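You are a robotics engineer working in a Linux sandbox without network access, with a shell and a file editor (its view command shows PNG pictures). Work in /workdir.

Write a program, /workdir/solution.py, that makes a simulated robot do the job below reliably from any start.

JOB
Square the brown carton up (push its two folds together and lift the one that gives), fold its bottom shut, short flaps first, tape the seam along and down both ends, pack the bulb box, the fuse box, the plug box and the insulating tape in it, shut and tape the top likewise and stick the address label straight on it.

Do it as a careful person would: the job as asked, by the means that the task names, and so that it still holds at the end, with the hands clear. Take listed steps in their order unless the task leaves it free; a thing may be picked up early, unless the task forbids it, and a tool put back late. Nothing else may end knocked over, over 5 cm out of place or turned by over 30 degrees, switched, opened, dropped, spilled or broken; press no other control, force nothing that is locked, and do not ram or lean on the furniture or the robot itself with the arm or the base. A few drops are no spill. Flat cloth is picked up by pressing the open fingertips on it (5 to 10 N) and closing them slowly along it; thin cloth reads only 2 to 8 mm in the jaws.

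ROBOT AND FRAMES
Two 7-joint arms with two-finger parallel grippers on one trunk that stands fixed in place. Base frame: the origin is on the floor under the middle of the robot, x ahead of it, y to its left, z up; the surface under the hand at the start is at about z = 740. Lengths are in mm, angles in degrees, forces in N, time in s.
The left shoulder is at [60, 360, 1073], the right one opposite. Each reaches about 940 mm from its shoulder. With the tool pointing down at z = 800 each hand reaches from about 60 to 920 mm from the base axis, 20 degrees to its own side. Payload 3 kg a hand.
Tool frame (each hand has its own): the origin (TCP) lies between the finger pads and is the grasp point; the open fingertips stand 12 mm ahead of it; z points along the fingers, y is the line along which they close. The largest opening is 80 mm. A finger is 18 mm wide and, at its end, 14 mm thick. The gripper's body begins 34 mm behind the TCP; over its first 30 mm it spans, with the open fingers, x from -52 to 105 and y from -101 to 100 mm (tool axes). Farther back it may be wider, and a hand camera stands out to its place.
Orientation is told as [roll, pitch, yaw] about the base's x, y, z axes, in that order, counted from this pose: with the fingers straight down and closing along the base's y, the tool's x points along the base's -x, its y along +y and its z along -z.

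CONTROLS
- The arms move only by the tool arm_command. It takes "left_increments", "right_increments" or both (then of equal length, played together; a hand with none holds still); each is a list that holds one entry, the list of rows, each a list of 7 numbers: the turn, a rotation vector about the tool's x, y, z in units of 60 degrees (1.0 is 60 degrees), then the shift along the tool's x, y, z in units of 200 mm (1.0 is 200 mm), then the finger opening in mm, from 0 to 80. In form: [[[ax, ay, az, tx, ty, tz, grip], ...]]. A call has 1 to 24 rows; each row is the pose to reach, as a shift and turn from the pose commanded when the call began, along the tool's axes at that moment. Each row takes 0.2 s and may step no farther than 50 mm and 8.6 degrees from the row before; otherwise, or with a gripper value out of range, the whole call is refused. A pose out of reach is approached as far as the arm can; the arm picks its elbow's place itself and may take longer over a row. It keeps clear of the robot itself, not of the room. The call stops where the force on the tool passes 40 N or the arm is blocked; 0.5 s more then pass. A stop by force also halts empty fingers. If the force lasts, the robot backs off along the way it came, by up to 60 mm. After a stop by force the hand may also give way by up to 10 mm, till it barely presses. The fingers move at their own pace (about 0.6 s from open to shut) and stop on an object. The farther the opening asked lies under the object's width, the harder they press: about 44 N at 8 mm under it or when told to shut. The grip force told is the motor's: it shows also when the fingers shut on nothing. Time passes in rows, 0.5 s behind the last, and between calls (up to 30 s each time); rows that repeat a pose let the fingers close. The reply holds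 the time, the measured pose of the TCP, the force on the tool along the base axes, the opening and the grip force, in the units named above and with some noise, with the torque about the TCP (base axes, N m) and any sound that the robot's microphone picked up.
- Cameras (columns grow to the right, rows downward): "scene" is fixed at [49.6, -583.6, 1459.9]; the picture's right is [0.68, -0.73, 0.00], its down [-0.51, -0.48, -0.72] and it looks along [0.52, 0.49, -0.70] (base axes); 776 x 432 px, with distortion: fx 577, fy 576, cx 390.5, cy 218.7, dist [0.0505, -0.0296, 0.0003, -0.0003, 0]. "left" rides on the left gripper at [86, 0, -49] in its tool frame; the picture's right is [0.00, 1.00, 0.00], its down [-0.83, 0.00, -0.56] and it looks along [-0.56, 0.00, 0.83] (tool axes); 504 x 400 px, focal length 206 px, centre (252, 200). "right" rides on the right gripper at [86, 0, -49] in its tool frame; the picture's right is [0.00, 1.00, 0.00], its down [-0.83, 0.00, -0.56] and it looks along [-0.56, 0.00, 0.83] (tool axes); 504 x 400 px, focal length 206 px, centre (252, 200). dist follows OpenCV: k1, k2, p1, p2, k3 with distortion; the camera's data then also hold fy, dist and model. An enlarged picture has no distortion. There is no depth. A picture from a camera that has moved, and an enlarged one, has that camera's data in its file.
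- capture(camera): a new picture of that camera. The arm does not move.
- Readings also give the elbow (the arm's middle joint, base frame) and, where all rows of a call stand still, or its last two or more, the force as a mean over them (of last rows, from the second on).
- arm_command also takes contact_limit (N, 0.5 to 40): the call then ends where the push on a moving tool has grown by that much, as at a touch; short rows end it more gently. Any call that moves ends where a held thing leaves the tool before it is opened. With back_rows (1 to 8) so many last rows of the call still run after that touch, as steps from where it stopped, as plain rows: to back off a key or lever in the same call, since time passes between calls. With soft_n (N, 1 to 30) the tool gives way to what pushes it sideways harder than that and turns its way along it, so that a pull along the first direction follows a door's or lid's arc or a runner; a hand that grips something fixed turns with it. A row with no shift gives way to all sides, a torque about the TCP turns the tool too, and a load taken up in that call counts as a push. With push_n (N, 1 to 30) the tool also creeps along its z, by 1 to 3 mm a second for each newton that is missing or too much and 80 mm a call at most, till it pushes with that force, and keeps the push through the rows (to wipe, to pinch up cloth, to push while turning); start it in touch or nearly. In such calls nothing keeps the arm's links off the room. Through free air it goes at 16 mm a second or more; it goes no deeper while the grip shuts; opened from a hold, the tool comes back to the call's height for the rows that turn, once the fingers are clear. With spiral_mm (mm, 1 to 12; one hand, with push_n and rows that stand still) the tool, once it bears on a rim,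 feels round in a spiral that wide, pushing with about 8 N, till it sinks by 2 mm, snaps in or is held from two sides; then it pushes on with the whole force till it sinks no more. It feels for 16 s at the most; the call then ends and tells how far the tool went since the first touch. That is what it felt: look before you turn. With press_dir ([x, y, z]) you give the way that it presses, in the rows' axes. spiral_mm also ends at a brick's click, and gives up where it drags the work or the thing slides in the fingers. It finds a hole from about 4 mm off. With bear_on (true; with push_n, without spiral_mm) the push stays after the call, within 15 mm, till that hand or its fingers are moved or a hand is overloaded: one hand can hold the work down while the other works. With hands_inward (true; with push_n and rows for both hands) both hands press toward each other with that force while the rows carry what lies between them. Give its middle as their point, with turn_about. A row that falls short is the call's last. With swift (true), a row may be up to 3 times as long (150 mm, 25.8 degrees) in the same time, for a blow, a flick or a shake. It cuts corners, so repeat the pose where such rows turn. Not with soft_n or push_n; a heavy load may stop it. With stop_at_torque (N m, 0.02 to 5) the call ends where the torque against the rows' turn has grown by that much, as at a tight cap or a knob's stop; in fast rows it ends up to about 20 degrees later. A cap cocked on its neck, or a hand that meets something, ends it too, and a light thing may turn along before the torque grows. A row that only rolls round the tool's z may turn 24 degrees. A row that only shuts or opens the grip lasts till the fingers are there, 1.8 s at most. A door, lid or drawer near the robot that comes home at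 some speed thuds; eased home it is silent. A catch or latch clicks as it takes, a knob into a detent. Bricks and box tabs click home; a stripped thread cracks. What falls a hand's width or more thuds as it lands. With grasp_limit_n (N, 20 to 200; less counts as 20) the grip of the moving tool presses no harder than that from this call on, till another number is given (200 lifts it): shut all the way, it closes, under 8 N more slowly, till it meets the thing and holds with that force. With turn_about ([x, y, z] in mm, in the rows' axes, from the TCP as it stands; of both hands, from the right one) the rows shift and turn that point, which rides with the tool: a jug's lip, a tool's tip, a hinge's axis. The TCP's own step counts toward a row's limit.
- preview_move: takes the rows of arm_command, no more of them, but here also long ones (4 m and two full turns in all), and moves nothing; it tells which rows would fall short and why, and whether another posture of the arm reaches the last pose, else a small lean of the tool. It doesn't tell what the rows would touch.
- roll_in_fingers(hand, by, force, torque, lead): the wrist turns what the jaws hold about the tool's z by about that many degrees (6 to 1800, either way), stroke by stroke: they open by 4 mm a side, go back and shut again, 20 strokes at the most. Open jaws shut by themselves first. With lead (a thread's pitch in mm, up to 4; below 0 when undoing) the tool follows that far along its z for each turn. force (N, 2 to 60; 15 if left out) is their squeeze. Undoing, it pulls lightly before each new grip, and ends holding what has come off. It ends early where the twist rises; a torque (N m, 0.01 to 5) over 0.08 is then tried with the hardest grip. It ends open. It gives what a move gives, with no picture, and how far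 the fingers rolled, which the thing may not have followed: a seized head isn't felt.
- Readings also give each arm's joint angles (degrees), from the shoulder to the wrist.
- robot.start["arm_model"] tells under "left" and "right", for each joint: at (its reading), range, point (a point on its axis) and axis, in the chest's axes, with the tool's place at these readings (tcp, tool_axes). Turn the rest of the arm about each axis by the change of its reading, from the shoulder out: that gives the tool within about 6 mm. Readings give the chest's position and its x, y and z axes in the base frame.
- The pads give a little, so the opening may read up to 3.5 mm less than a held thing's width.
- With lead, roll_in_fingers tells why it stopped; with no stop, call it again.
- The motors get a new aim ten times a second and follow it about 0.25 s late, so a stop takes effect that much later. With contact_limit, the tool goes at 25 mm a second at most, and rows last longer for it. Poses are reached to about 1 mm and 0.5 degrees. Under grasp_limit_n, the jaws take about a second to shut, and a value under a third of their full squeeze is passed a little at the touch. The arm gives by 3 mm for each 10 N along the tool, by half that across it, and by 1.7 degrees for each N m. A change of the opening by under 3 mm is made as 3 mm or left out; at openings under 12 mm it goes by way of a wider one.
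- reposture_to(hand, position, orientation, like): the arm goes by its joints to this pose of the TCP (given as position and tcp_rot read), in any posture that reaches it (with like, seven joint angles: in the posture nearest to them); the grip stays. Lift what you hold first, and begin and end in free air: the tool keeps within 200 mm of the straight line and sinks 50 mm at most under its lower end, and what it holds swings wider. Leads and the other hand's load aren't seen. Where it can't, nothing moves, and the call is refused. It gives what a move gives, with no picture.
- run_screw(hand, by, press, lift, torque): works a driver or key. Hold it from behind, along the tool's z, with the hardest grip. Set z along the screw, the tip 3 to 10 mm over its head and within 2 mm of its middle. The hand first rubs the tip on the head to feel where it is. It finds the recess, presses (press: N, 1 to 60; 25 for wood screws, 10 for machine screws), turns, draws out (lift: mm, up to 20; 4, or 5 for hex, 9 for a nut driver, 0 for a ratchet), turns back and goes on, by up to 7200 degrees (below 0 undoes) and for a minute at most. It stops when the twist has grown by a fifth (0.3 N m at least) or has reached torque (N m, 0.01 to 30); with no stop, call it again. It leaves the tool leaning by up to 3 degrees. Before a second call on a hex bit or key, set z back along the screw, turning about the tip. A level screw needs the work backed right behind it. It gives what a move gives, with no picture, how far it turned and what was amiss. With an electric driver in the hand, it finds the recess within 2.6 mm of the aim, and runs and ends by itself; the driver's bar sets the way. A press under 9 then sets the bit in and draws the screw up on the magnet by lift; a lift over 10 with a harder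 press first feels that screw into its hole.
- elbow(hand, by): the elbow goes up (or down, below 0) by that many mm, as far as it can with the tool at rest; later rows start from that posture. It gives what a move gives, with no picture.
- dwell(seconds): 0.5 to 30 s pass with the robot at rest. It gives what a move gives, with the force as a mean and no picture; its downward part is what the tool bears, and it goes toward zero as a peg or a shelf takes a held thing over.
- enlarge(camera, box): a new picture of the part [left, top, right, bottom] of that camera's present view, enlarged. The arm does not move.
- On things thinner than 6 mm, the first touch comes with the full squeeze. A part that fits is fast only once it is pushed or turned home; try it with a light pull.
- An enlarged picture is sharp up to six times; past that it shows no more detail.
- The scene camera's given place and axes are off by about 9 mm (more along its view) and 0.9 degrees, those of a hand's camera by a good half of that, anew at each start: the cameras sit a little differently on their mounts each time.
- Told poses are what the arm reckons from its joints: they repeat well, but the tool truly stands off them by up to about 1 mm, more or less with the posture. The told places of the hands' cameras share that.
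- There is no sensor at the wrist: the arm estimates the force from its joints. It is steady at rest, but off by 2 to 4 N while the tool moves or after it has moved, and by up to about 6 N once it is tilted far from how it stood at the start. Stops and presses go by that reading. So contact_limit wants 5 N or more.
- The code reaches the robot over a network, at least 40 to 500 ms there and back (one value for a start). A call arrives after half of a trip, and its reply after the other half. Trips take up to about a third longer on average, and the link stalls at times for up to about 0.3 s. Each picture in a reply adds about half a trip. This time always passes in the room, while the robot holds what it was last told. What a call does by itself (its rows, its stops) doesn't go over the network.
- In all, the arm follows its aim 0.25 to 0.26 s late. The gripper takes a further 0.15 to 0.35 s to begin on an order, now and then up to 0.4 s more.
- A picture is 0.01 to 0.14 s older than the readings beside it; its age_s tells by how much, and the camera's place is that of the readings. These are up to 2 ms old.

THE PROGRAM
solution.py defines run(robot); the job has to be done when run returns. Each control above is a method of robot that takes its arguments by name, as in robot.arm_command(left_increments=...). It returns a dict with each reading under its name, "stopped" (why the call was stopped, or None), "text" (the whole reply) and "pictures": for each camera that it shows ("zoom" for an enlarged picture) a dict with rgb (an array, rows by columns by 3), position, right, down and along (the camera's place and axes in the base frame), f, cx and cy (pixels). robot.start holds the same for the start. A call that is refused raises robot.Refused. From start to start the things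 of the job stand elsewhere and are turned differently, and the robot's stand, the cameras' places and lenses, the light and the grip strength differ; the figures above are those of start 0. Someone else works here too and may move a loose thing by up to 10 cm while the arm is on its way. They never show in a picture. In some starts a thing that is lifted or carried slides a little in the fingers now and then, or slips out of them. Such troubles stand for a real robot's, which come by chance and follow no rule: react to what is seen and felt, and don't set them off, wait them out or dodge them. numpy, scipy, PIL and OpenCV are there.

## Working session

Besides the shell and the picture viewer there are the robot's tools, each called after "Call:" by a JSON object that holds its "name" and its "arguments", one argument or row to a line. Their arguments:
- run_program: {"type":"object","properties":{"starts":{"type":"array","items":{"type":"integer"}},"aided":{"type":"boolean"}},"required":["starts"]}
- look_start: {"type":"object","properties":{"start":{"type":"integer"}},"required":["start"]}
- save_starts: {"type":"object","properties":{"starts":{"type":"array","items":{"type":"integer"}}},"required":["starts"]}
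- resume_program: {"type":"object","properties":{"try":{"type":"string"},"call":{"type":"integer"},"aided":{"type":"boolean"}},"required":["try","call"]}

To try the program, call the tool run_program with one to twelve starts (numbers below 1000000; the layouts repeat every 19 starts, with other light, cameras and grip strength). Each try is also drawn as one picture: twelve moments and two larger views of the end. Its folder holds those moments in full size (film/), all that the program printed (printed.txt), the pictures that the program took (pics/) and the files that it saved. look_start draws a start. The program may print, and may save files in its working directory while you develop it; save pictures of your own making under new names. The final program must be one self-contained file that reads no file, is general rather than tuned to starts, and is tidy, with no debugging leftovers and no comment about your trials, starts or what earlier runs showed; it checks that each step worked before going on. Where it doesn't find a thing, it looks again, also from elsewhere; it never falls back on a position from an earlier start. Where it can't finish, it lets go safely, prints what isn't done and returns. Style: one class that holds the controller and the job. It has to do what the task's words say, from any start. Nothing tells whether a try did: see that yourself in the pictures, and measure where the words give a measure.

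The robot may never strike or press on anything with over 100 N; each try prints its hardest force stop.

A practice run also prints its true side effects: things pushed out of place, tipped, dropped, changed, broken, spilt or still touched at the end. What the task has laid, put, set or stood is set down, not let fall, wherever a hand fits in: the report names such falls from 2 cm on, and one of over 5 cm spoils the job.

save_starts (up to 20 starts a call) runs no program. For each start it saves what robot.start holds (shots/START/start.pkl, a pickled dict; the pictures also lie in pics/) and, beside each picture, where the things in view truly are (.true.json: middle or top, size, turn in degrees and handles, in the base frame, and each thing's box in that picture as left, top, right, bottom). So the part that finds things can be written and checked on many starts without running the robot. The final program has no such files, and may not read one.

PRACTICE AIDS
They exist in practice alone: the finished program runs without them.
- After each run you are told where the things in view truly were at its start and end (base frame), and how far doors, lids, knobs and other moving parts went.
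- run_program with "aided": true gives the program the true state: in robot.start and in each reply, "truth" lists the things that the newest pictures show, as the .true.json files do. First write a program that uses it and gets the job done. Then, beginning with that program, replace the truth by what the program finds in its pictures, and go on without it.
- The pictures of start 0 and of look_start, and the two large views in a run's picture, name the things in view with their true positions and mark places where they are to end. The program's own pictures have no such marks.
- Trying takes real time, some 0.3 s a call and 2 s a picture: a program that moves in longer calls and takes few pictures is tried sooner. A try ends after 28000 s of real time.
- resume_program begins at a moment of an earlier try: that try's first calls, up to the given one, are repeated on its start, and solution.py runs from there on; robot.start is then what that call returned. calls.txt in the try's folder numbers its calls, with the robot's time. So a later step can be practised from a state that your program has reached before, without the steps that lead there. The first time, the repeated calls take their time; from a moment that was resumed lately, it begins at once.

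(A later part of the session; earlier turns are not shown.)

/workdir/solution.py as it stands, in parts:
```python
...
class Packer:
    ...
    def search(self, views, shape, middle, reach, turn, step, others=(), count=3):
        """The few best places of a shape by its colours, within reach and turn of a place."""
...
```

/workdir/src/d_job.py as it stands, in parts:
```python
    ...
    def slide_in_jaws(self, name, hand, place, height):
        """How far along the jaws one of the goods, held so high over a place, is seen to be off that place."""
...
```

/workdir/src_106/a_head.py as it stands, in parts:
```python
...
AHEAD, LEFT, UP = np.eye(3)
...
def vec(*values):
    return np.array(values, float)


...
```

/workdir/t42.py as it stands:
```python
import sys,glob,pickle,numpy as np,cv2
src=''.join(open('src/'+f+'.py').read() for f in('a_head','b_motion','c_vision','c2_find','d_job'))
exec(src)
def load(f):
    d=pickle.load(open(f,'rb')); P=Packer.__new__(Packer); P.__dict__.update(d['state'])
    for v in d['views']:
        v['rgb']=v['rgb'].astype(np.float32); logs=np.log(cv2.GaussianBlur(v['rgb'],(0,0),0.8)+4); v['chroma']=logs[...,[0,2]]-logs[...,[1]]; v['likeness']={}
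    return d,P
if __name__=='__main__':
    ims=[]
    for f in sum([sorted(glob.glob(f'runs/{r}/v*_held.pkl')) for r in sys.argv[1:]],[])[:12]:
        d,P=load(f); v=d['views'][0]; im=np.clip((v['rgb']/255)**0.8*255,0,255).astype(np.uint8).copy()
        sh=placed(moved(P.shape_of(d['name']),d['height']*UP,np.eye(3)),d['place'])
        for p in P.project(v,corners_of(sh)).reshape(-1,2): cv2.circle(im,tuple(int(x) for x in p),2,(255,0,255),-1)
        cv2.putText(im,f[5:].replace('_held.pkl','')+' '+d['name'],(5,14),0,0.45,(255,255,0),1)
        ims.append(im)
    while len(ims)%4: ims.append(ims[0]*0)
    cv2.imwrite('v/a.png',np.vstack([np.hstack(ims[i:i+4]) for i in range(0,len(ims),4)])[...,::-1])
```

```bash
cd /workdir && for r in runs/110_*; do echo == $r; grep -hE '^# (SPOIL|slide|inside .* True \[|FAIL|LETGO|again .*\[)' $r/log.txt | cut -c1-150; done
```

```text
== runs/110_start121
# SPOIL bulb box off 1 25
# slide bulb box [-0.5 -24 ] true [-0.5 -27 ]
# FAIL RuntimeError('the bulb box has slid in the jaws') pack:2125/set_down:2096/allow_for_slide:2086
# LETGO ('right', 'bulb box')
# slide bulb box [-13.8 -23.2] true [-13.9 -24 ]
# SPOIL bulb box off 3 25
# slide bulb box [-0.5 -24 ] true [-0.5 -27 ]
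# FAIL RuntimeError('the bulb box has slid in the jaws') pack:2125/set_down:2096/allow_for_slide:2086
# LETGO ('right', 'bulb box')
# slide bulb box [-14 -23.1] true [-14.4 -23.3]
# slide bulb box [0 0] true [-0.3 -1.9]
# inside bulb box True [0.7 -30.9 764 ] True
# SPOIL fuse box off 3 14
# slide fuse box [-0.2 -12 ] true [-0.2 -15.9]
# inside fuse box True [0.9 -36.9 796 ] True
# SPOIL plug box off 1 20
# slide plug box [-0.1 15 ] true [0 20]
# slide plug box [-0 -0] true [0.4 2.1]
# inside plug box True [1.3 50.2 764 ] True
# SPOIL insulating tape off 1 0
# FAIL RuntimeError('stopped in row 8 (right hand): the held thing left the tool; the commanded pose is now the measured one') pack:2123/take:2465/tak
# LETGO ('right', 'insulating tape')
# again insulating tape [422.1 135.5 -0 ] (54, 54, 19) tilt 0 q0.61 err [0.1 1.5 -0 ] 
# FAIL RuntimeError('stopped (right hand): the held thing left the tool; the commanded pose is now the measured one') pack:2125/set_down:2093/stage:47
# LETGO ('right', 'insulating tape')
# again insulating tape [354 163.3 0 ] (54, 54, 19) tilt 0 q0.70 err [-0 1.3 0 ] 
# slide insulating tape [-0 -0] true [0.3 0.7]
# inside insulating tape True [0.3 42.7 793 ] True
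== runs/110_start123
# SPOIL bulb box off 1 50
# again bulb box [444.7 75.8 77.2] (85, 40, 40) tilt 0 q0.69 err [0.7 -0.2 -0.8] 
# SPOIL bulb box off 4 50
# again bulb box [434.4 84.2 62 ] (85, 40, 40) tilt 0 q0.63 err [1.4 0.2 0 ] 
# slide bulb box [0 0] true [0.4 -0.9]
# inside bulb box True [0.4 -28.9 764 ] True
# SPOIL fuse box off 1 14
# slide fuse box [-0.2 -12 ] true [0.5 -13.9]
# inside fuse box True [0.5 -34.9 796 ] True
# SPOIL plug box off 0 20
# slide plug box [-0 18] true [0 20]
# slide plug box [-0 -0] true [0.7 1.1]
# inside plug box True [0.7 44.2 764 ] True
# SPOIL insulating tape off 2 0
# slide insulating tape [-0 -0] true [-0.3 2.1]
# inside insulating tape True [0.7 44.2 793 ] True
== runs/110_start133
# SPOIL bulb box off 1 50
# slide bulb box [-0.2 -51 ] true [-0.3 -51 ]
# FAIL RuntimeError('the bulb box has slid in the jaws') pack:2125/set_down:2096/allow_for_slide:2086
# LETGO ('right', 'bulb box')
# slide bulb box [12.6 -49.4] true [11.9 -49 ]
# slide bulb box [0 0] true [-0.2 -0.1]
# inside bulb box True [-0.2 -29.1 764 ] True
# SPOIL fuse box off -1 14
# slide fuse box [0 12] true [-0.2 15.9]
# inside fuse box True [-0.2 -27.1 796 ] True
# SPOIL plug box off -9 12
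# slide plug box [-0 -9] true [-0.5 -12.1]
# inside plug box True [0.5 39.9 764 ] True
# SPOIL insulating tape off -2 0
# slide insulating tape [-0 -0] true [-0.5 -2.1]
# inside insulating tape True [-0.5 39.9 793 ] True
== runs/110_start135
# SPOIL bulb box off -8 14
# again bulb box [375.5 89.3 -4.1] (85, 40, 40) tilt 0 q0.42 err [-0.5 0.3 -1.1] 
# slide bulb box [0 0] true [0.8 -0.4]
# inside bulb box True [0.8 -29.4 764 ] True
# SPOIL fuse box off 1 14
# slide fuse box [-0.3 -12 ] true [-0.1 -15.4]
# inside fuse box True [-0 -36.4 796 ] True
# SPOIL plug box off -10 12
# slide plug box [-0.2 -9 ] true [-0.1 -12.4]
# inside plug box True [1 38.7 764 ] True
# SPOIL insulating tape off 0 0
# FAIL RuntimeError('stopped in row 5 (right hand): the held thing left the tool; the commanded pose is now the measured one') pack:2123/take:2465/tak
# LETGO ('right', 'insulating tape')
# again insulating tape [483.1 137.2 -0 ] (54, 54, 19) tilt 0 q0.67 err [-0.9 0.2 0 ] 
# slide insulating tape [-0 -0] true [0.7 0.2]
# inside insulating tape True [0.6 42.2 793 ] True
== runs/110_start137
# SPOIL bulb box off 0 25
# slide bulb box [-0.2 -24 ] true [-0 -26.5]
# FAIL RuntimeError('the bulb box has slid in the jaws') pack:2125/set_down:2096/allow_for_slide:2086
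# LETGO ('right', 'bulb box')
# slide bulb box [20.3 12.7] true [21.8 13.3]
# slide bulb box [0 0] true [-0.2 -1.4]
# inside bulb box True [-0.2 -30.4 764 ] True
# SPOIL fuse box off -3 14
# slide fuse box [0.1 12 ] true [-0.2 12.6]
# inside fuse box True [-1.2 -32.4 796 ] True
# SPOIL plug box off -8 12
# slide plug box [-0.1 -9 ] true [-0.1 -11.4]
# inside plug box True [-0 39.6 764 ] True
# SPOIL insulating tape off 2 0
# slide insulating tape [-0 -0] true [-0 -0.4]
# inside insulating tape True [-1 41.6 793 ] True
```

```bash
cd /workdir && for w in 20 8; do sed -i -E "s/\.sum\(\) - [0-9]+ \* np\.linalg\.norm\(slide\)/.sum() - $w * np.linalg.norm(slide)/" src/d_job.py; python3 - <<'E'
import sys,glob; sys.argv=sys.argv[:1]
from t42 import *
R=[]
for f in sorted(glob.glob('runs/109*/v*_held.pkl')+glob.glob('runs/110*/v*_held.pkl')):
    d,P=load(f); v=d['views'][0]; P.look=lambda h:v; P.pose=lambda h:d['pose']
    al=np.cross(d['pose'][1][:,1],UP); t=d['truth'].get(d['name']); tr=(vec(*t['centre'])-d['place']*(1,1,0))@al
    R.append((tr,P.slide_in_jaws(d['name'],v['hand'],d['place'],d['height'])@al))
R=np.array(R); q=abs(R[:,0])<5
print(len(R),'still: max est',abs(R[q,1]).max().round(1),'slid: err',((R[~q,1]-R[~q,0])*np.sign(R[~q,0])).round(0))
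E
done
```

```text
69 still: max est 3.0 slid: err [-3. -1. -3. -0. -4. -5. -2. -2.  0.  1. -4. -3. -3. -3. -3. -2. -1. -2.]
69 still: max est 3.0 slid: err [-3. -1. -0. -0. -4. -5. -2. -2.  0.  1. -4. -3. -3. -3. -3.  1. -1. -2.]
```

```bash
cd /workdir && python3 mk.py final && awk 'length>120' solution.py | head; python3 - <<'E'
import re,ast
s=open('solution.py').read(); t=ast.parse(s)
names=[n.name for n in ast.walk(t) if isinstance(n,ast.FunctionDef)]+[x.id for n in t.body if isinstance(n,ast.Assign) for tt in n.targets for x in ast.walk(tt) if isinstance(x,ast.Name)]
print('unused',[n for n in names if len(re.findall(r'\b'+n+r'\b',s))<2])
print([l for l in s.split('\n') if re.search(r'open\(|pickle|truth|trial|earlier run|debug|start \d',l)])
print(len(s.split('\n')),[n.name for n in t.body if isinstance(n,ast.ClassDef)])
E
python3 -m pyflakes solution.py 2>&1 | head; cp solution.py final_111.py; cp -r src src_111; tail -25 solution.py
```

```text
unused ['__init__']
[]
2307 ['Packer']
python3.13: No module named pyflakes
                    (f'folding the long {end} flaps', self.fold_long), (f'taping the {end}', self.tape)]

        return [('finding the things', self.survey), ('squaring the carton', self.square_up),
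                ('standing it up', self.stand_up), *shutting('bottom'), ('putting the tape gun back', self.fetch_gun),
                ('tipping it on end', self.tip_on_end), ('tipping it upright', self.tip_upright),
                ('spreading the flaps', self.spread_flaps),
                *[(f'packing the {name}', functools.partial(self.pack, name)) for name in GOODS],
                ('raising the flaps', self.raise_flaps), *shutting('top'), ('sticking the label on', self.label),
                ('putting the tape gun back', self.fetch_gun), ('clearing the hands', self.clear)]

    def clear(self):
        self.stage([])
        return True

    def run(self):
        steps = self.steps()
        for number, (_, step) in enumerate(steps):
            if not any(self.attempt(step) for _ in range(4)):
                print('Not done: ' + ', '.join(name for name, _ in steps[number:-1]) + '.')
                self.attempt(self.clear)
                return


def run(robot):
    Packer(robot).run()
```

Call:
{"name": "run_program", "arguments": {
  "starts": [141,142,143,144,145,146,147,148,149,150]
}}

```text
start 141: the program ran to its end; ended at 1423 s after 648 calls; force stops 0; side effects: none; picture: runs/111_start141/film.png
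truly, at the start (base frame, mm): brown carton middle [521.0, -150.0, 742.0], turned -77.0 degrees; bulb box middle [446.0, 64.0, 760.0], turned -59.0 degrees; brown carton inside top [478.0, -160.0, 818.0], turned -77.0 degrees; fuse box middle [413.0, 178.0, 752.0], turned -68.0 degrees; plug box middle [539.0, 159.0, 760.0], turned 160.0 degrees; insulating tape middle [549.0, 32.0, 749.0], turned -160.0 degrees; address label middle [661.0, 60.0, 815.0], turned -80.0 degrees; label feeder middle [686.0, 65.0, 777.0], turned -80.0 degrees; brown carton left wall middle [513.0, -116.0, 748.0], turned to 2.0 degrees (shut 90.0, open 0.0); brown carton left bottom flap middle [430.0, -135.0, 748.0], turned to 0.0 degrees (shut 90.0, open 0.0); brown carton front bottom flap middle [435.0, -170.0, 742.0], turned to 0.0 degrees (shut 90.0, open 0.0); brown carton back wall middle [556.0, -296.0, 751.0], turned to 178.0 degrees (shut 90.0, open 0.0); brown carton back bottom flap middle [469.0, -316.0, 751.0], turned to 0.0 degrees (shut 90.0, open 0.0); brown carton left top flap middle [596.0, -96.0, 748.0], turned to 0.0 degrees (shut 90.0, open 0.0); brown carton front top flap middle [607.0, -129.0, 742.0], turned to 0.0 degrees (shut 90.0, open 0.0); brown carton back top flap middle [642.0, -275.0, 751.0], turned to 0.0 degrees (shut 90.0, open 0.0)
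truly, at the end (base frame, mm): brown carton middle [522.0, -96.0, 792.0], turned 30.0 degrees; plug box middle [546.0, -125.0, 763.0], turned 30.0 degrees; insulating tape middle [544.0, -126.0, 793.0], turned -13.0 degrees; address label middle [550.0, -126.0, 845.0], turned -60.0 degrees; red tape gun middle [553.0, -527.0, 769.0], turned 15.0 degrees
truly, parts that move: brown carton left wall turns from 90 (shut) to 0 (open) degrees: 2 at the start, 2 to 133.8 on the way, 87.9 at the end; brown carton left bottom flap turns from 90 (shut) to 0 (open) degrees: 0 at the start, 0 to 147.2 on the way, 89.7 at the end; brown carton front bottom flap turns from 90 (shut) to 0 (open) degrees: 0 at the start, 0 to 90.3 on the way, 90 at the end; brown carton back wall turns from 90 (shut) to 0 (open) degrees: 178 at the start, 46.2 to 178 on the way, 92.1 at the end; brown carton back bottom flap turns from 90 (shut) to 0 (open) degrees: 0 at the start, -0.1 to 90.4 on the way, 90 at the end; brown carton left top flap turns from 90 (shut) to 0 (open) degrees: 0 at the start, 0 to 147.8 on the way, 89.9 at the end; brown carton front top flap turns from 90 (shut) to 0 (open) degrees: 0 at the start, -86 to 90.2 on the way, 90.2 at the end; brown carton back top flap turns from 90 (shut) to 0 (open) degrees: 0 at the start, -88.3 to 90.3 on the way, 90.2 at the end

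start 142: the program ran to its end; ended at 1119 s after 480 calls; force stops 0; side effects: none; picture: runs/111_start142/film.png
truly, at the start (base frame, mm): bulb box middle [444.0, 76.0, 760.0], turned 78.0 degrees; brown carton inside top [416.0, -104.0, 818.0], turned -90.0 degrees; fuse box middle [318.0, 143.0, 752.0], turned -169.0 degrees; plug box middle [469.0, 197.0, 760.0], turned 178.0 degrees; insulating tape middle [554.0, 90.0, 749.0], turned -35.0 degrees; address label middle [571.0, 205.0, 815.0], turned -86.0 degrees; brown carton back top flap middle [551.0, -253.0, 751.0], turned to 0.0 degrees (shut 90.0, open 0.0); brown carton right top flap middle [547.0, -288.0, 744.0], turned to -0.0 degrees (shut 90.0, open 0.0); carton leaflet middle [793.0, -189.0, 873.0], turned -83.0 degrees; brown carton back wall middle [462.0, -254.0, 751.0], turned to 178.0 degrees (shut 90.0, open 0.0); label feeder middle [597.0, 207.0, 777.0], turned -86.0 degrees; brown carton right wall middle [462.0, -289.0, 744.0], turned to 2.0 degrees (shut 90.0, open 0.0); brown carton front top flap middle [550.0, -103.0, 742.0], turned to 0.0 degrees (shut 90.0, open 0.0); brown carton left top flap middle [546.0, -68.0, 748.0], turned to 0.0 degrees (shut 90.0, open 0.0); box file middle [813.0, 165.0, 890.0], turned -88.0 degrees; brown carton left wall middle [461.0, -69.0, 748.0], turned to 2.0 degrees (shut 90.0, open 0.0)
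truly, at the end (base frame, mm): brown carton middle [527.0, -145.0, 792.0], turned -2.0 degrees; bulb box middle [522.0, -251.0, 764.0], turned 88.0 degrees; fuse box middle [522.0, -252.0, 796.0], turned -92.0 degrees; plug box middle [526.0, -179.0, 764.0], turned -3.0 degrees; insulating tape middle [569.0, 96.0, 749.0], turned -40.0 degrees; address label middle [571.0, 205.0, 815.0], turned -86.0 degrees; brown carton back top flap middle [526.0, -328.0, 867.0], turned to -51.0 degrees (shut 90.0, open 0.0); red tape gun middle [475.0, -470.0, 769.0], turned 11.0 degrees; brown carton left top flap middle [415.0, -219.0, 877.0], turned to -0.0 degrees (shut 90.0, open 0.0)
truly, parts that move: brown carton back top flap turns from 90 (shut) to 0 (open) degrees: 0 at the start, -87.4 to 1.3 on the way, -51 at the end; brown carton right top flap turns from 90 (shut) to 0 (open) degrees: -0 at the start, -0 to 1.3 on the way, 0.2 at the end; brown carton back wall turns from 90 (shut) to 0 (open) degrees: 178 at the start, 46.2 to 178 on the way, 91.9 at the end; brown carton right wall turns from 90 (shut) to 0 (open) degrees: 2 at the start, 2 to 133.8 on the way, 88.1 at the end; brown carton front top flap turns from 90 (shut) to 0 (open) degrees: 0 at the start, -87.6 to 2 on the way, -51.2 at the end; brown carton left top flap turns from 90 (shut) to 0 (open) degrees: 0 at the start, 0 to 0 on the way, -0 at the end; brown carton left wall turns from 90 (shut) to 0 (open) degrees: 2 at the start, 2 to 133.8 on the way, 88.1 at the end; brown carton back bottom flap turns from 90 (shut) to 0 (open) degrees: 0 at the start, -0.1 to 90.3 on the way, 90.2 at the end
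Trouble: the insulating tape does not go down
Not done: packing the insulating tape, raising the flaps, folding the short top flaps, folding the long top flaps, taping the top, sticking the label on, putting the tape gun back.

start 143: the program ran to its end; ended at 1359 s after 641 calls; force stops 0; side effects: none; picture: runs/111_start143/film.png
truly, at the start (base frame, mm): brown carton middle [612.0, -171.0, 742.0], turned -101.0 degrees; bulb box middle [487.0, 34.0, 760.0], turned 12.0 degrees; brown carton inside top [568.0, -163.0, 818.0], turned -101.0 degrees; fuse box middle [443.0, 124.0, 752.0], turned -75.0 degrees; plug box middle [573.0, 118.0, 760.0], turned -128.0 degrees; insulating tape middle [587.0, 5.0, 749.0], turned 146.0 degrees; address label middle [708.0, 75.0, 815.0], turned -90.0 degrees; brown carton back wall middle [583.0, -318.0, 751.0], turned to 178.0 degrees (shut 90.0, open 0.0); brown carton right wall middle [576.0, -353.0, 744.0], turned to 2.0 degrees (shut 90.0, open 0.0); brown carton back top flap middle [670.0, -336.0, 751.0], turned to 0.0 degrees (shut 90.0, open 0.0); brown carton right top flap middle [660.0, -369.0, 744.0], turned to -0.0 degrees (shut 90.0, open 0.0); brown carton back bottom flap middle [496.0, -301.0, 751.0], turned to 0.0 degrees (shut 90.0, open 0.0); brown carton right bottom flap middle [493.0, -337.0, 744.0], turned to -0.0 degrees (shut 90.0, open 0.0); red tape gun middle [607.0, -581.0, 769.0], turned 10.0 degrees; brown carton front top flap middle [699.0, -188.0, 742.0], turned to 0.0 degrees (shut 90.0, open 0.0); brown carton front bottom flap middle [525.0, -154.0, 742.0], turned to 0.0 degrees (shut 90.0, open 0.0)
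truly, at the end (base frame, mm): brown carton middle [524.0, -123.0, 792.0], turned 30.0 degrees; bulb box middle [581.0, -216.0, 764.0], turned -60.0 degrees; brown carton inside top [562.0, -189.0, 748.0], turned 30.0 degrees; fuse box middle [582.0, -218.0, 796.0], turned -60.0 degrees; plug box middle [545.0, -150.0, 763.0], turned 28.0 degrees; insulating tape middle [545.0, -152.0, 793.0], turned -70.0 degrees; address label middle [553.0, -154.0, 845.0], turned -60.0 degrees
truly, parts that move: brown carton back wall turns from 90 (shut) to 0 (open) degrees: 178 at the start, 46.2 to 178 on the way, 92.5 at the end; brown carton right wall turns from 90 (shut) to 0 (open) degrees: 2 at the start, 2 to 133.8 on the way, 87.5 at the end; brown carton back top flap turns from 90 (shut) to 0 (open) degrees: 0 at the start, -87.9 to 90.3 on the way, 90.2 at the end; brown carton right top flap turns from 90 (shut) to 0 (open) degrees: -0 at the start, -0 to 146.6 on the way, 90 at the end; brown carton back bottom flap turns from 90 (shut) to 0 (open) degrees: 0 at the start, 0 to 90.3 on the way, 90 at the end; brown carton right bottom flap turns from 90 (shut) to 0 (open) degrees: -0 at the start, -0 to 148.2 on the way, 89.7 at the end; brown carton front top flap turns from 90 (shut) to 0 (open) degrees: 0 at the start, -85.9 to 90.3 on the way, 90.3 at the end; brown carton front bottom flap turns from 90 (shut) to 0 (open) degrees: 0 at the start, 0 to 90.3 on the way, 90 at the end

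start 144: the program ran to its end; ended at 1473 s after 664 calls; force stops 0; side effects: none; picture: runs/111_start144/film.png
truly, at the start (base frame, mm): brown carton middle [573.0, -191.0, 742.0], turned -86.0 degrees; bulb box middle [369.0, -106.0, 760.0], turned -29.0 degrees; brown carton inside top [528.0, -194.0, 818.0], turned -86.0 degrees; fuse box middle [417.0, 44.0, 752.0], turned 91.0 degrees; plug box middle [513.0, 85.0, 760.0], turned -19.0 degrees; insulating tape middle [502.0, -21.0, 749.0], turned -123.0 degrees; address label middle [614.0, 72.0, 815.0], turned -85.0 degrees; box file middle [863.0, 65.0, 890.0], turned -88.0 degrees; label feeder middle [640.0, 74.0, 777.0], turned -85.0 degrees; brown carton back wall middle [584.0, -340.0, 751.0], turned to 178.0 degrees (shut 90.0, open 0.0); brown carton back top flap middle [672.0, -334.0, 751.0], turned to 0.0 degrees (shut 90.0, open 0.0); brown carton right wall middle [586.0, -375.0, 744.0], turned to 2.0 degrees (shut 90.0, open 0.0); brown carton right top flap middle [671.0, -369.0, 744.0], turned to -0.0 degrees (shut 90.0, open 0.0); brown carton back bottom flap middle [495.0, -347.0, 751.0], turned to 0.0 degrees (shut 90.0, open 0.0); carton leaflet middle [849.0, -273.0, 873.0], turned -89.0 degrees; brown carton right bottom flap middle [501.0, -381.0, 744.0], turned to -0.0 degrees (shut 90.0, open 0.0)
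truly, at the end (base frame, mm): brown carton middle [483.0, -190.0, 792.0], turned 29.0 degrees; plug box middle [500.0, -216.0, 763.0], turned -151.0 degrees; insulating tape middle [501.0, -218.0, 793.0], turned -4.0 degrees; address label middle [508.0, -222.0, 845.0], turned -61.0 degrees; brown carton left top flap middle [458.0, -291.0, 839.0], turned to 90.0 degrees (shut 90.0, open 0.0); red tape gun middle [530.0, -575.0, 769.0], turned 13.0 degrees; brown carton left wall middle [426.0, -311.0, 792.0], turned to 88.1 degrees (shut 90.0, open 0.0); brown carton back top flap middle [544.0, -289.0, 843.0], turned to 90.2 degrees (shut 90.0, open 0.0)
truly, parts that move: brown carton back wall turns from 90 (shut) to 0 (open) degrees: 178 at the start, 45.9 to 178 on the way, 91.9 at the end; brown carton back top flap turns from 90 (shut) to 0 (open) degrees: 0 at the start, -88.4 to 90.3 on the way, 90.2 at the end; brown carton right wall turns from 90 (shut) to 0 (open) degrees: 2 at the start, 2 to 134.1 on the way, 88.1 at the end; brown carton right top flap turns from 90 (shut) to 0 (open) degrees: -0 at the start, -0 to 146.8 on the way, 90 at the end; brown carton back bottom flap turns from 90 (shut) to 0 (open) degrees: 0 at the start, -0.2 to 90.3 on the way, 90 at the end; brown carton right bottom flap turns from 90 (shut) to 0 (open) degrees: -0 at the start, -0.1 to 150.1 on the way, 89.7 at the end; brown carton front bottom flap turns from 90 (shut) to 0 (open) degrees: 0 at the start, 0 to 90.3 on the way, 90 at the end; brown carton left bottom flap turns from 90 (shut) to 0 (open) degrees: 0 at the start, 0 to 147.8 on the way, 89.7 at the end

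start 145: the program ran to its end; ended at 1410 s after 642 calls; force stops 0; side effects: none; picture: runs/111_start145/film.png
truly, at the start (base frame, mm): brown carton middle [424.0, -189.0, 742.0], turned -104.0 degrees; bulb box middle [297.0, 30.0, 760.0], turned -114.0 degrees; brown carton inside top [381.0, -178.0, 818.0], turned -104.0 degrees; fuse box middle [392.0, 141.0, 752.0], turned 32.0 degrees; plug box middle [387.0, 53.0, 760.0], turned 161.0 degrees; insulating tape middle [622.0, -60.0, 749.0], turned -52.0 degrees; address label middle [575.0, 74.0, 815.0], turned -79.0 degrees; label feeder middle [601.0, 79.0, 777.0], turned -79.0 degrees; box file middle [813.0, 65.0, 890.0], turned -88.0 degrees; brown carton back top flap middle [475.0, -355.0, 751.0], turned to 0.0 degrees (shut 90.0, open 0.0); brown carton right top flap middle [463.0, -388.0, 744.0], turned to -0.0 degrees (shut 90.0, open 0.0); red tape gun middle [515.0, -551.0, 769.0], turned 25.0 degrees; brown carton back wall middle [389.0, -334.0, 751.0], turned to 178.0 degrees (shut 90.0, open 0.0); brown carton right wall middle [380.0, -369.0, 744.0], turned to 2.0 degrees (shut 90.0, open 0.0); brown carton front top flap middle [511.0, -210.0, 742.0], turned to 0.0 degrees (shut 90.0, open 0.0); brown carton left top flap middle [515.0, -175.0, 748.0], turned to 0.0 degrees (shut 90.0, open 0.0)
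truly, at the end (base frame, mm): brown carton middle [482.0, -187.0, 792.0], turned 30.0 degrees; bulb box middle [539.0, -278.0, 764.0], turned -60.0 degrees; fuse box middle [541.0, -280.0, 796.0], turned 120.0 degrees; plug box middle [503.0, -214.0, 763.0], turned 29.0 degrees; insulating tape middle [503.0, -216.0, 793.0], turned -20.0 degrees; address label middle [511.0, -220.0, 845.0], turned -60.0 degrees; brown carton left top flap middle [458.0, -289.0, 839.0], turned to 89.9 degrees (shut 90.0, open 0.0); red tape gun middle [519.0, -548.0, 769.0], turned 25.0 degrees; brown carton left wall middle [426.0, -309.0, 792.0], turned to 88.1 degrees (shut 90.0, open 0.0)
truly, parts that move: brown carton back top flap turns from 90 (shut) to 0 (open) degrees: 0 at the start, -88.7 to 90.3 on the way, 90.2 at the end; brown carton right top flap turns from 90 (shut) to 0 (open) degrees: -0 at the start, -0 to 146.3 on the way, 89.9 at the end; brown carton back wall turns from 90 (shut) to 0 (open) degrees: 178 at the start, 45.7 to 178 on the way, 91.9 at the end; brown carton right wall turns from 90 (shut) to 0 (open) degrees: 2 at the start, 2 to 134.3 on the way, 88.1 at the end; brown carton front top flap turns from 90 (shut) to 0 (open) degrees: 0 at the start, -86.5 to 90.2 on the way, 90.2 at the end; brown carton left top flap turns from 90 (shut) to 0 (open) degrees: 0 at the start, 0 to 147.8 on the way, 89.9 at the end; brown carton left wall turns from 90 (shut) to 0 (open) degrees: 2 at the start, 2 to 134.3 on the way, 88.1 at the end; brown carton left bottom flap turns from 90 (shut) to 0 (open) degrees: 0 at the start, 0 to 148.3 on the way, 89.7 at the end

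start 146: the program ran to its end; ended at 1454 s after 656 calls; force stops 0; side effects: none; picture: runs/111_start146/film.png
truly, at the start (base frame, mm): brown carton middle [621.0, -154.0, 742.0], turned -91.0 degrees; bulb box middle [577.0, 95.0, 760.0], turned 3.0 degrees; brown carton inside top [576.0, -153.0, 818.0], turned -91.0 degrees; fuse box middle [505.0, 190.0, 752.0], turned -87.0 degrees; plug box middle [640.0, 180.0, 760.0], turned -59.0 degrees; insulating tape middle [575.0, 22.0, 749.0], turned -105.0 degrees; address label middle [738.0, 99.0, 815.0], turned -82.0 degrees; brown carton back wall middle [618.0, -304.0, 751.0], turned to 178.0 degrees (shut 90.0, open 0.0); brown carton right wall middle [618.0, -339.0, 744.0], turned to 2.0 degrees (shut 90.0, open 0.0); brown carton back bottom flap middle [530.0, -302.0, 751.0], turned to 0.0 degrees (shut 90.0, open 0.0); brown carton right bottom flap middle [533.0, -337.0, 744.0], turned to -0.0 degrees (shut 90.0, open 0.0); brown carton back top flap middle [707.0, -305.0, 751.0], turned to 0.0 degrees (shut 90.0, open 0.0); red tape gun middle [653.0, -494.0, 769.0], turned 14.0 degrees; brown carton front bottom flap middle [532.0, -152.0, 742.0], turned to 0.0 degrees (shut 90.0, open 0.0); brown carton left wall middle [622.0, -119.0, 748.0], turned to 2.0 degrees (shut 90.0, open 0.0); brown carton front top flap middle [710.0, -155.0, 742.0], turned to 0.0 degrees (shut 90.0, open 0.0)
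truly, at the end (base frame, mm): brown carton middle [539.0, -86.0, 792.0], turned 30.0 degrees; bulb box middle [595.0, -177.0, 764.0], turned -60.0 degrees; brown carton inside top [578.0, -152.0, 748.0], turned 30.0 degrees; fuse box middle [597.0, -179.0, 796.0], turned -150.0 degrees; plug box middle [559.0, -113.0, 763.0], turned 29.0 degrees; insulating tape middle [559.0, -115.0, 793.0], turned 73.0 degrees; address label middle [567.0, -118.0, 845.0], turned -60.0 degrees
truly, parts that move: brown carton back wall turns from 90 (shut) to 0 (open) degrees: 178 at the start, 45.6 to 178 on the way, 90.8 at the end; brown carton right wall turns from 90 (shut) to 0 (open) degrees: 2 at the start, 2 to 134.4 on the way, 89.2 at the end; brown carton back bottom flap turns from 90 (shut) to 0 (open) degrees: 0 at the start, 0 to 90.3 on the way, 90 at the end; brown carton right bottom flap turns from 90 (shut) to 0 (open) degrees: -0 at the start, -0.2 to 148.7 on the way, 89.7 at the end; brown carton back top flap turns from 90 (shut) to 0 (open) degrees: 0 at the start, -87.7 to 90.3 on the way, 90.2 at the end; brown carton front bottom flap turns from 90 (shut) to 0 (open) degrees: 0 at the start, 0 to 90.3 on the way, 90 at the end; brown carton left wall turns from 90 (shut) to 0 (open) degrees: 2 at the start, 2 to 134.4 on the way, 89.2 at the end; brown carton front top flap turns from 90 (shut) to 0 (open) degrees: 0 at the start, -87.5 to 90.3 on the way, 90.3 at the end

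start 147: the program ran to its end; ended at 1643 s after 722 calls; force stops 0; side effects: none; picture: runs/111_start147/film.png
truly, at the start (base frame, mm): bulb box middle [343.0, 160.0, 760.0], turned -4.0 degrees; brown carton inside top [520.0, 24.0, 818.0], turned 177.0 degrees; fuse box middle [312.0, 276.0, 752.0], turned -47.0 degrees; plug box middle [444.0, 294.0, 760.0], turned -137.0 degrees; insulating tape middle [453.0, 160.0, 749.0], turned 90.0 degrees; address label middle [558.0, 225.0, 815.0], turned -90.0 degrees; label feeder middle [584.0, 225.0, 777.0], turned -90.0 degrees; brown carton back wall middle [368.0, -12.0, 751.0], turned to 178.0 degrees (shut 90.0, open 0.0); box file middle [813.0, 215.0, 890.0], turned -88.0 degrees; brown carton back top flap middle [363.0, -101.0, 751.0], turned to 0.0 degrees (shut 90.0, open 0.0); brown carton back bottom flap middle [373.0, 76.0, 751.0], turned to 0.0 degrees (shut 90.0, open 0.0); brown carton front top flap middle [513.0, -109.0, 742.0], turned to 0.0 degrees (shut 90.0, open 0.0); brown carton left wall middle [553.0, -23.0, 748.0], turned to 2.0 degrees (shut 90.0, open 0.0); brown carton right bottom flap middle [338.0, 74.0, 744.0], turned to -0.0 degrees (shut 90.0, open 0.0); brown carton left top flap middle [548.0, -108.0, 748.0], turned to 0.0 degrees (shut 90.0, open 0.0); brown carton front bottom flap middle [523.0, 68.0, 742.0], turned to 0.0 degrees (shut 90.0, open 0.0)
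truly, at the end (base frame, mm): brown carton middle [495.0, -116.0, 792.0], turned 30.0 degrees; bulb box middle [549.0, -206.0, 764.0], turned -60.0 degrees; brown carton inside top [533.0, -182.0, 748.0], turned 30.0 degrees; fuse box middle [551.0, -208.0, 796.0], turned 120.0 degrees; plug box middle [516.0, -146.0, 763.0], turned 29.0 degrees; insulating tape middle [516.0, -147.0, 793.0], turned -150.0 degrees; address label middle [521.0, -148.0, 845.0], turned -60.0 degrees; red tape gun middle [454.0, -427.0, 769.0], turned 10.0 degrees
truly, parts that move: brown carton back wall turns from 90 (shut) to 0 (open) degrees: 178 at the start, 45.7 to 178 on the way, 92.1 at the end; brown carton back top flap turns from 90 (shut) to 0 (open) degrees: 0 at the start, -88.3 to 90.3 on the way, 90.2 at the end; brown carton back bottom flap turns from 90 (shut) to 0 (open) degrees: 0 at the start, -0.3 to 90.4 on the way, 90 at the end; brown carton front top flap turns from 90 (shut) to 0 (open) degrees: 0 at the start, -87.5 to 90.3 on the way, 90.3 at the end; brown carton left wall turns from 90 (shut) to 0 (open) degrees: 2 at the start, 2 to 134.3 on the way, 87.9 at the end; brown carton right bottom flap turns from 90 (shut) to 0 (open) degrees: -0 at the start, -0.1 to 149.4 on the way, 89.7 at the end; brown carton left top flap turns from 90 (shut) to 0 (open) degrees: 0 at the start, 0 to 149 on the way, 90.2 at the end; brown carton front bottom flap turns from 90 (shut) to 0 (open) degrees: 0 at the start, 0 to 90.3 on the way, 90 at the end
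Trouble: stopped in row 6 (right hand): the held thing left the tool; the commanded pose is now the measured one

start 148: the program ran to its end; ended at 1547 s after 655 calls; force stops 0; side effects: none; picture: runs/111_start148/film.png
truly, at the start (base frame, mm): brown carton middle [427.0, -180.0, 742.0], turned -83.0 degrees; bulb box middle [330.0, 7.0, 760.0], turned -36.0 degrees; brown carton inside top [383.0, -186.0, 818.0], turned -83.0 degrees; fuse box middle [395.0, 105.0, 752.0], turned -99.0 degrees; plug box middle [560.0, 116.0, 760.0], turned -168.0 degrees; insulating tape middle [430.0, 17.0, 749.0], turned 88.0 degrees; address label middle [575.0, -6.0, 815.0], turned -111.0 degrees; label feeder middle [599.0, -15.0, 777.0], turned -111.0 degrees; brown carton back top flap middle [533.0, -319.0, 751.0], turned to 0.0 degrees (shut 90.0, open 0.0); brown carton right top flap middle [533.0, -354.0, 744.0], turned to -0.0 degrees (shut 90.0, open 0.0); carton leaflet middle [809.0, -280.0, 873.0], turned -92.0 degrees; brown carton back wall middle [445.0, -329.0, 751.0], turned to 178.0 degrees (shut 90.0, open 0.0); brown carton right wall middle [449.0, -364.0, 744.0], turned to 2.0 degrees (shut 90.0, open 0.0); box file middle [813.0, 65.0, 890.0], turned -88.0 degrees; red tape gun middle [517.0, -577.0, 769.0], turned 11.0 degrees; brown carton left top flap middle [507.0, -135.0, 748.0], turned to 0.0 degrees (shut 90.0, open 0.0)
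truly, at the end (base frame, mm): brown carton middle [466.0, -192.0, 792.0], turned 29.0 degrees; bulb box middle [522.0, -283.0, 764.0], turned -61.0 degrees; fuse box middle [524.0, -286.0, 796.0], turned -61.0 degrees; plug box middle [487.0, -218.0, 763.0], turned 29.0 degrees; insulating tape middle [488.0, -222.0, 793.0], turned -92.0 degrees; address label middle [491.0, -225.0, 845.0], turned -61.0 degrees; brown carton left top flap middle [441.0, -293.0, 839.0], turned to 90.0 degrees (shut 90.0, open 0.0); red tape gun middle [521.0, -573.0, 769.0], turned 10.0 degrees; brown carton left wall middle [408.0, -313.0, 792.0], turned to 88.4 degrees (shut 90.0, open 0.0); brown carton back top flap middle [526.0, -290.0, 843.0], turned to 90.2 degrees (shut 90.0, open 0.0)
truly, parts that move: brown carton back top flap turns from 90 (shut) to 0 (open) degrees: 0 at the start, -87.6 to 90.3 on the way, 90.2 at the end; brown carton right top flap turns from 90 (shut) to 0 (open) degrees: -0 at the start, -0 to 145 on the way, 90 at the end; brown carton back wall turns from 90 (shut) to 0 (open) degrees: 178 at the start, 46 to 178 on the way, 91.6 at the end; brown carton right wall turns from 90 (shut) to 0 (open) degrees: 2 at the start, 2 to 134 on the way, 88.4 at the end; brown carton left top flap turns from 90 (shut) to 0 (open) degrees: 0 at the start, 0 to 147.6 on the way, 90 at the end; brown carton back bottom flap turns from 90 (shut) to 0 (open) degrees: 0 at the start, -0.4 to 90.3 on the way, 90 at the end; brown carton right bottom flap turns from 90 (shut) to 0 (open) degrees: -0 at the start, -0 to 148.6 on the way, 89.7 at the end; brown carton front top flap turns from 90 (shut) to 0 (open) degrees: 0 at the start, -86.8 to 90.3 on the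 way, 90.3 at the end

start 149: the program ran to its end; ended at 269 s after 136 calls; force stops 4, the hardest at 76 N; side effects: none; picture: runs/111_start149/film.png
truly, at the start (base frame, mm): brown carton middle [476.0, -148.0, 742.0], turned -96.0 degrees; bulb box middle [393.0, 10.0, 760.0], turned -4.0 degrees; brown carton inside top [431.0, -143.0, 818.0], turned -96.0 degrees; fuse box middle [368.0, 87.0, 752.0], turned -72.0 degrees; plug box middle [477.0, 128.0, 760.0], turned 150.0 degrees; insulating tape middle [503.0, 10.0, 749.0], turned 90.0 degrees; address label middle [608.0, 75.0, 815.0], turned -90.0 degrees; brown carton back wall middle [459.0, -297.0, 751.0], turned to 178.0 degrees (shut 90.0, open 0.0); brown carton back top flap middle [548.0, -307.0, 751.0], turned to 0.0 degrees (shut 90.0, open 0.0); brown carton right wall middle [455.0, -332.0, 744.0], turned to 2.0 degrees (shut 90.0, open 0.0); brown carton right top flap middle [540.0, -341.0, 744.0], turned to -0.0 degrees (shut 90.0, open 0.0); brown carton back bottom flap middle [371.0, -287.0, 751.0], turned to 0.0 degrees (shut 90.0, open 0.0); label feeder middle [634.0, 75.0, 777.0], turned -90.0 degrees; brown carton front top flap middle [564.0, -158.0, 742.0], turned to 0.0 degrees (shut 90.0, open 0.0); brown carton left wall middle [480.0, -113.0, 748.0], turned to 2.0 degrees (shut 90.0, open 0.0); brown carton left top flap middle [564.0, -122.0, 748.0], turned to 0.0 degrees (shut 90.0, open 0.0)
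truly, at the end (base frame, mm): bulb box middle [359.0, -39.0, 760.0], turned 0.0 degrees; brown carton inside top [438.0, -178.0, 818.0], turned -69.0 degrees; fuse box middle [368.0, 87.0, 752.0], turned -72.0 degrees; plug box middle [477.0, 128.0, 760.0], turned 150.0 degrees; insulating tape middle [503.0, 10.0, 749.0], turned 90.0 degrees; address label middle [608.0, 75.0, 815.0], turned -90.0 degrees; red tape gun middle [507.0, -581.0, 769.0], turned 10.0 degrees
truly, parts that move: brown carton back wall turns from 90 (shut) to 0 (open) degrees: 178 at the start, 178 to 178 on the way, 178 at the end; brown carton back top flap turns from 90 (shut) to 0 (open) degrees: 0 at the start, 0 to 0 on the way, 0 at the end; brown carton right wall turns from 90 (shut) to 0 (open) degrees: 2 at the start, 2 to 2 on the way, 2 at the end; brown carton right top flap turns from 90 (shut) to 0 (open) degrees: -0 at the start, -0 to -0 on the way, -0 at the end; brown carton back bottom flap turns from 90 (shut) to 0 (open) degrees: 0 at the start, 0 to 0 on the way, 0 at the end; brown carton front top flap turns from 90 (shut) to 0 (open) degrees: 0 at the start, 0 to 0 on the way, 0 at the end; brown carton left wall turns from 90 (shut) to 0 (open) degrees: 2 at the start, 2 to 2 on the way, 2 at the end; brown carton left top flap turns from 90 (shut) to 0 (open) degrees: 0 at the start, 0 to 0 on the way, 0 at the end
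Backing off: stopped in row 6 (left hand): the force on the tool passed its limit at 61 N (the readings are from after the stop); the commanded pose is now the measured one
Backing off: stopped in row 6 (left hand): the force on the tool passed its limit at 54 N (the readings are from after the stop); the commanded pose is now the measured one
Backing off: stopped in row 6 (left hand): the force on the tool passed its limit at 76 N (the readings are from after the stop); the commanded pose is now the measured one
Backing off: stopped in row 6 (left hand): the force on the tool passed its limit at 60 N (the readings are from after the stop); the commanded pose is now the measured one
Not done: squaring the carton, standing it up, folding the short bottom flaps, folding the long bottom flaps, taping the bottom, putting the tape gun back, tipping it on end, tipping it upright, spreading the flaps, packing the bulb box, packing the fuse box, packing the plug box, packing the insulating tape, raising the flaps, folding the short top flaps, folding the long top flaps, taping the top, sticking the label on, putting the tape gun back.

start 150: the program ran to its end; ended at 1687 s after 771 calls; force stops 0; side effects: none; picture: runs/111_start150/film.png
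truly, at the start (base frame, mm): brown carton middle [433.0, -130.0, 742.0], turned -90.0 degrees; bulb box middle [299.0, 27.0, 760.0], turned 84.0 degrees; brown carton inside top [388.0, -130.0, 818.0], turned -90.0 degrees; fuse box middle [293.0, 169.0, 752.0], turned 81.0 degrees; plug box middle [434.0, 36.0, 760.0], turned 38.0 degrees; insulating tape middle [594.0, -35.0, 749.0], turned 126.0 degrees; address label middle [558.0, 125.0, 815.0], turned -90.0 degrees; label feeder middle [584.0, 125.0, 777.0], turned -90.0 degrees; brown carton back wall middle [433.0, -280.0, 751.0], turned to 178.0 degrees (shut 90.0, open 0.0); brown carton back top flap middle [522.0, -280.0, 751.0], turned to 0.0 degrees (shut 90.0, open 0.0); brown carton front top flap middle [522.0, -130.0, 742.0], turned to 0.0 degrees (shut 90.0, open 0.0); brown carton left wall middle [433.0, -95.0, 748.0], turned to 2.0 degrees (shut 90.0, open 0.0); brown carton left top flap middle [518.0, -95.0, 748.0], turned to 0.0 degrees (shut 90.0, open 0.0); brown carton right wall middle [433.0, -315.0, 744.0], turned to 2.0 degrees (shut 90.0, open 0.0); brown carton right top flap middle [518.0, -315.0, 744.0], turned to -0.0 degrees (shut 90.0, open 0.0); brown carton back bottom flap middle [344.0, -280.0, 751.0], turned to 0.0 degrees (shut 90.0, open 0.0)
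truly, at the end (base frame, mm): brown carton middle [480.0, -191.0, 792.0], turned 30.0 degrees; bulb box middle [535.0, -284.0, 764.0], turned 120.0 degrees; fuse box middle [536.0, -286.0, 796.0], turned 120.0 degrees; plug box middle [498.0, -219.0, 763.0], turned -151.0 degrees; insulating tape middle [498.0, -221.0, 793.0], turned 153.0 degrees; address label middle [507.0, -223.0, 845.0], turned -60.0 degrees; red tape gun middle [466.0, -528.0, 769.0], turned 12.0 degrees; brown carton left top flap middle [455.0, -293.0, 839.0], turned to 90.0 degrees (shut 90.0, open 0.0); brown carton left wall middle [423.0, -313.0, 792.0], turned to 88.7 degrees (shut 90.0, open 0.0); brown carton back top flap middle [540.0, -290.0, 843.0], turned to 90.2 degrees (shut 90.0, open 0.0)
truly, parts that move: brown carton back wall turns from 90 (shut) to 0 (open) degrees: 178 at the start, 46 to 178 on the way, 91.3 at the end; brown carton back top flap turns from 90 (shut) to 0 (open) degrees: 0 at the start, -88.1 to 90.3 on the way, 90.2 at the end; brown carton front top flap turns from 90 (shut) to 0 (open) degrees: 0 at the start, -86.6 to 90.3 on the way, 90.3 at the end; brown carton left wall turns from 90 (shut) to 0 (open) degrees: 2 at the start, 2 to 134 on the way, 88.7 at the end; brown carton left top flap turns from 90 (shut) to 0 (open) degrees: 0 at the start, 0 to 146.9 on the way, 90 at the end; brown carton right wall turns from 90 (shut) to 0 (open) degrees: 2 at the start, 2 to 134 on the way, 88.7 at the end; brown carton right top flap turns from 90 (shut) to 0 (open) degrees: -0 at the start, -0 to 146.4 on the way, 90 at the end; brown carton back bottom flap turns from 90 (shut) to 0 (open) degrees: 0 at the start, -0.1 to 90.4 on the way, 90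 at the end
Trouble: stopped in row 5 (right hand): the held thing left the tool; the commanded pose is now the measured one
Trouble: stopped (right hand): the held thing left the tool; the commanded pose is now the measured one
Trouble: a pose is out of reach
```

View /workdir/runs/111_start149/film.png

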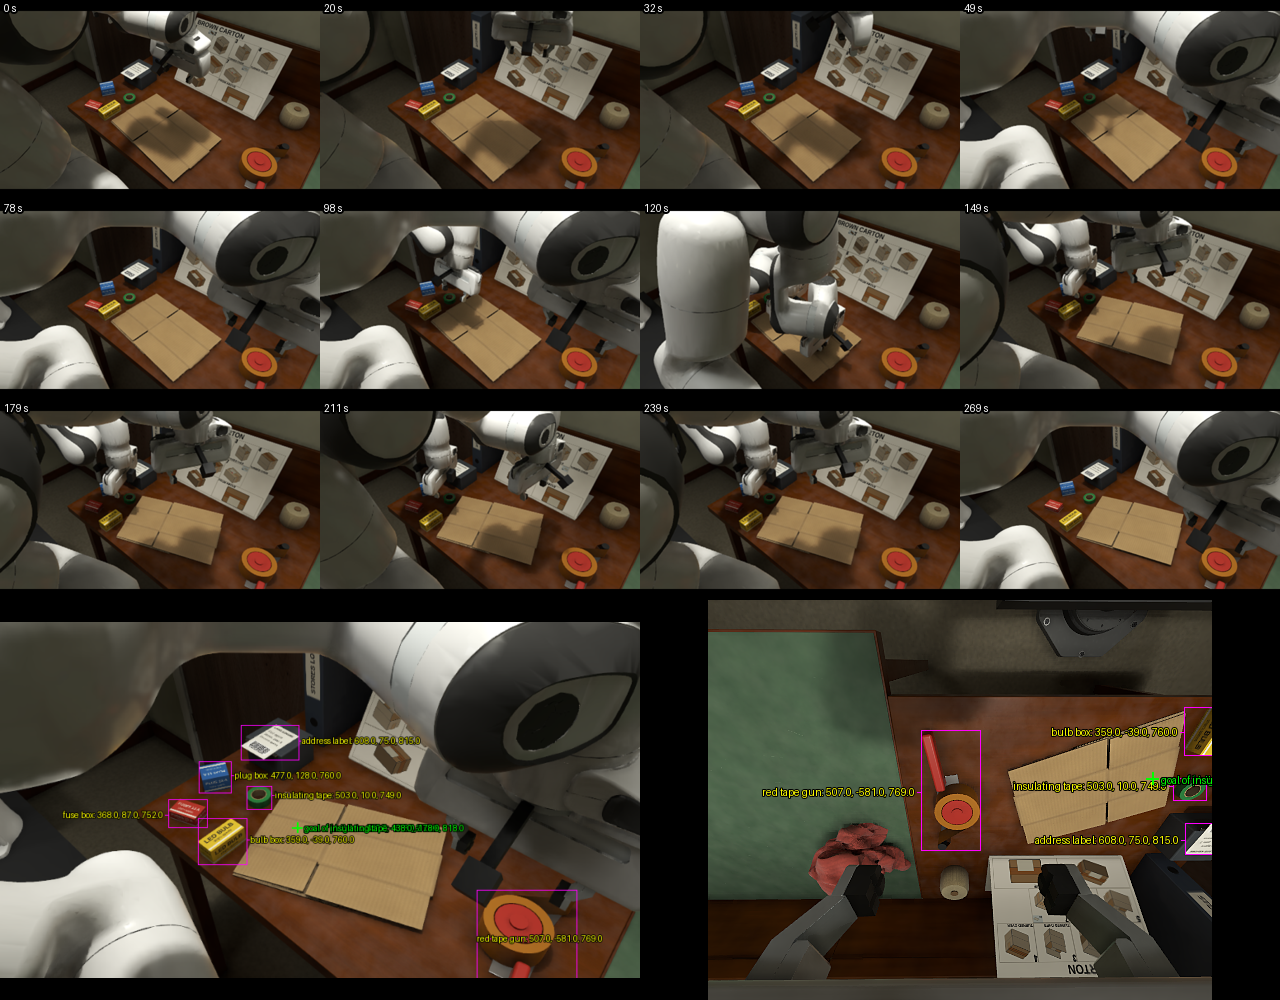

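```bash
cd /workdir; sed -n 1,75p runs/111_start149/calls.txt | cut -c1-150; grep -n "def square_up" src/d_job.py
```

```text
1 1.7 s arm_command
2 4.5 s reposture_to
3 6.6 s reposture_to
4 7.7 s arm_command
5 8.0 s capture
6 8.5 s enlarge
7 11.3 s reposture_to
8 13.1 s arm_command
9 13.5 s capture
10 14.0 s enlarge
11 16.1 s reposture_to
12 17.2 s arm_command
13 17.6 s capture
14 18.1 s enlarge
15 20.1 s reposture_to
16 22.0 s reposture_to
17 23.1 s arm_command
18 23.4 s capture
19 23.9 s enlarge
20 26.0 s reposture_to
21 27.9 s reposture_to
22 29.0 s arm_command
23 29.3 s capture
24 29.9 s enlarge
25 32.1 s reposture_to
26 34.7 s reposture_to
27 36.6 s reposture_to
28 39.2 s reposture_to
29 41.7 s reposture_to
30 43.5 s arm_command
31 43.9 s capture
32 44.4 s enlarge
33 46.3 s reposture_to
34 48.0 s reposture_to
35 49.1 s arm_command
36 49.4 s capture
37 49.9 s enlarge
38 52.1 s reposture_to
39 54.1 s reposture_to
40 55.1 s arm_command
41 55.5 s capture
42 56.0 s enlarge
43 58.0 s reposture_to
44 59.9 s reposture_to
45 61.0 s arm_command
46 61.3 s capture
47 61.8 s enlarge
48 78.3 s reposture_to
49 80.2 s reposture_to
50 82.7 s reposture_to
51 84.6 s reposture_to
52 85.6 s arm_command
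53 86.0 s capture
54 89.0 s reposture_to
55 91.8 s reposture_to
56 93.7 s reposture_to
57 96.1 s reposture_to
58 98.0 s arm_command
59 98.3 s capture
60 112.1 s reposture_to
61 114.1 s reposture_to
62 115.7 s reposture_to
63 117.6 s reposture_to
64 120.4 s arm_command
65 122.5 s arm_command
66 128.1 s arm_command
67 129.2 s arm_command
68 130.8 s arm_command
69 132.5 s arm_command
70 134.6 s reposture_to
71 136.2 s reposture_to
72 137.8 s reposture_to
73 139.7 s arm_command
74 140.0 s enlarge
75 140.6 s enlarge
148:    def square_up(self):
```

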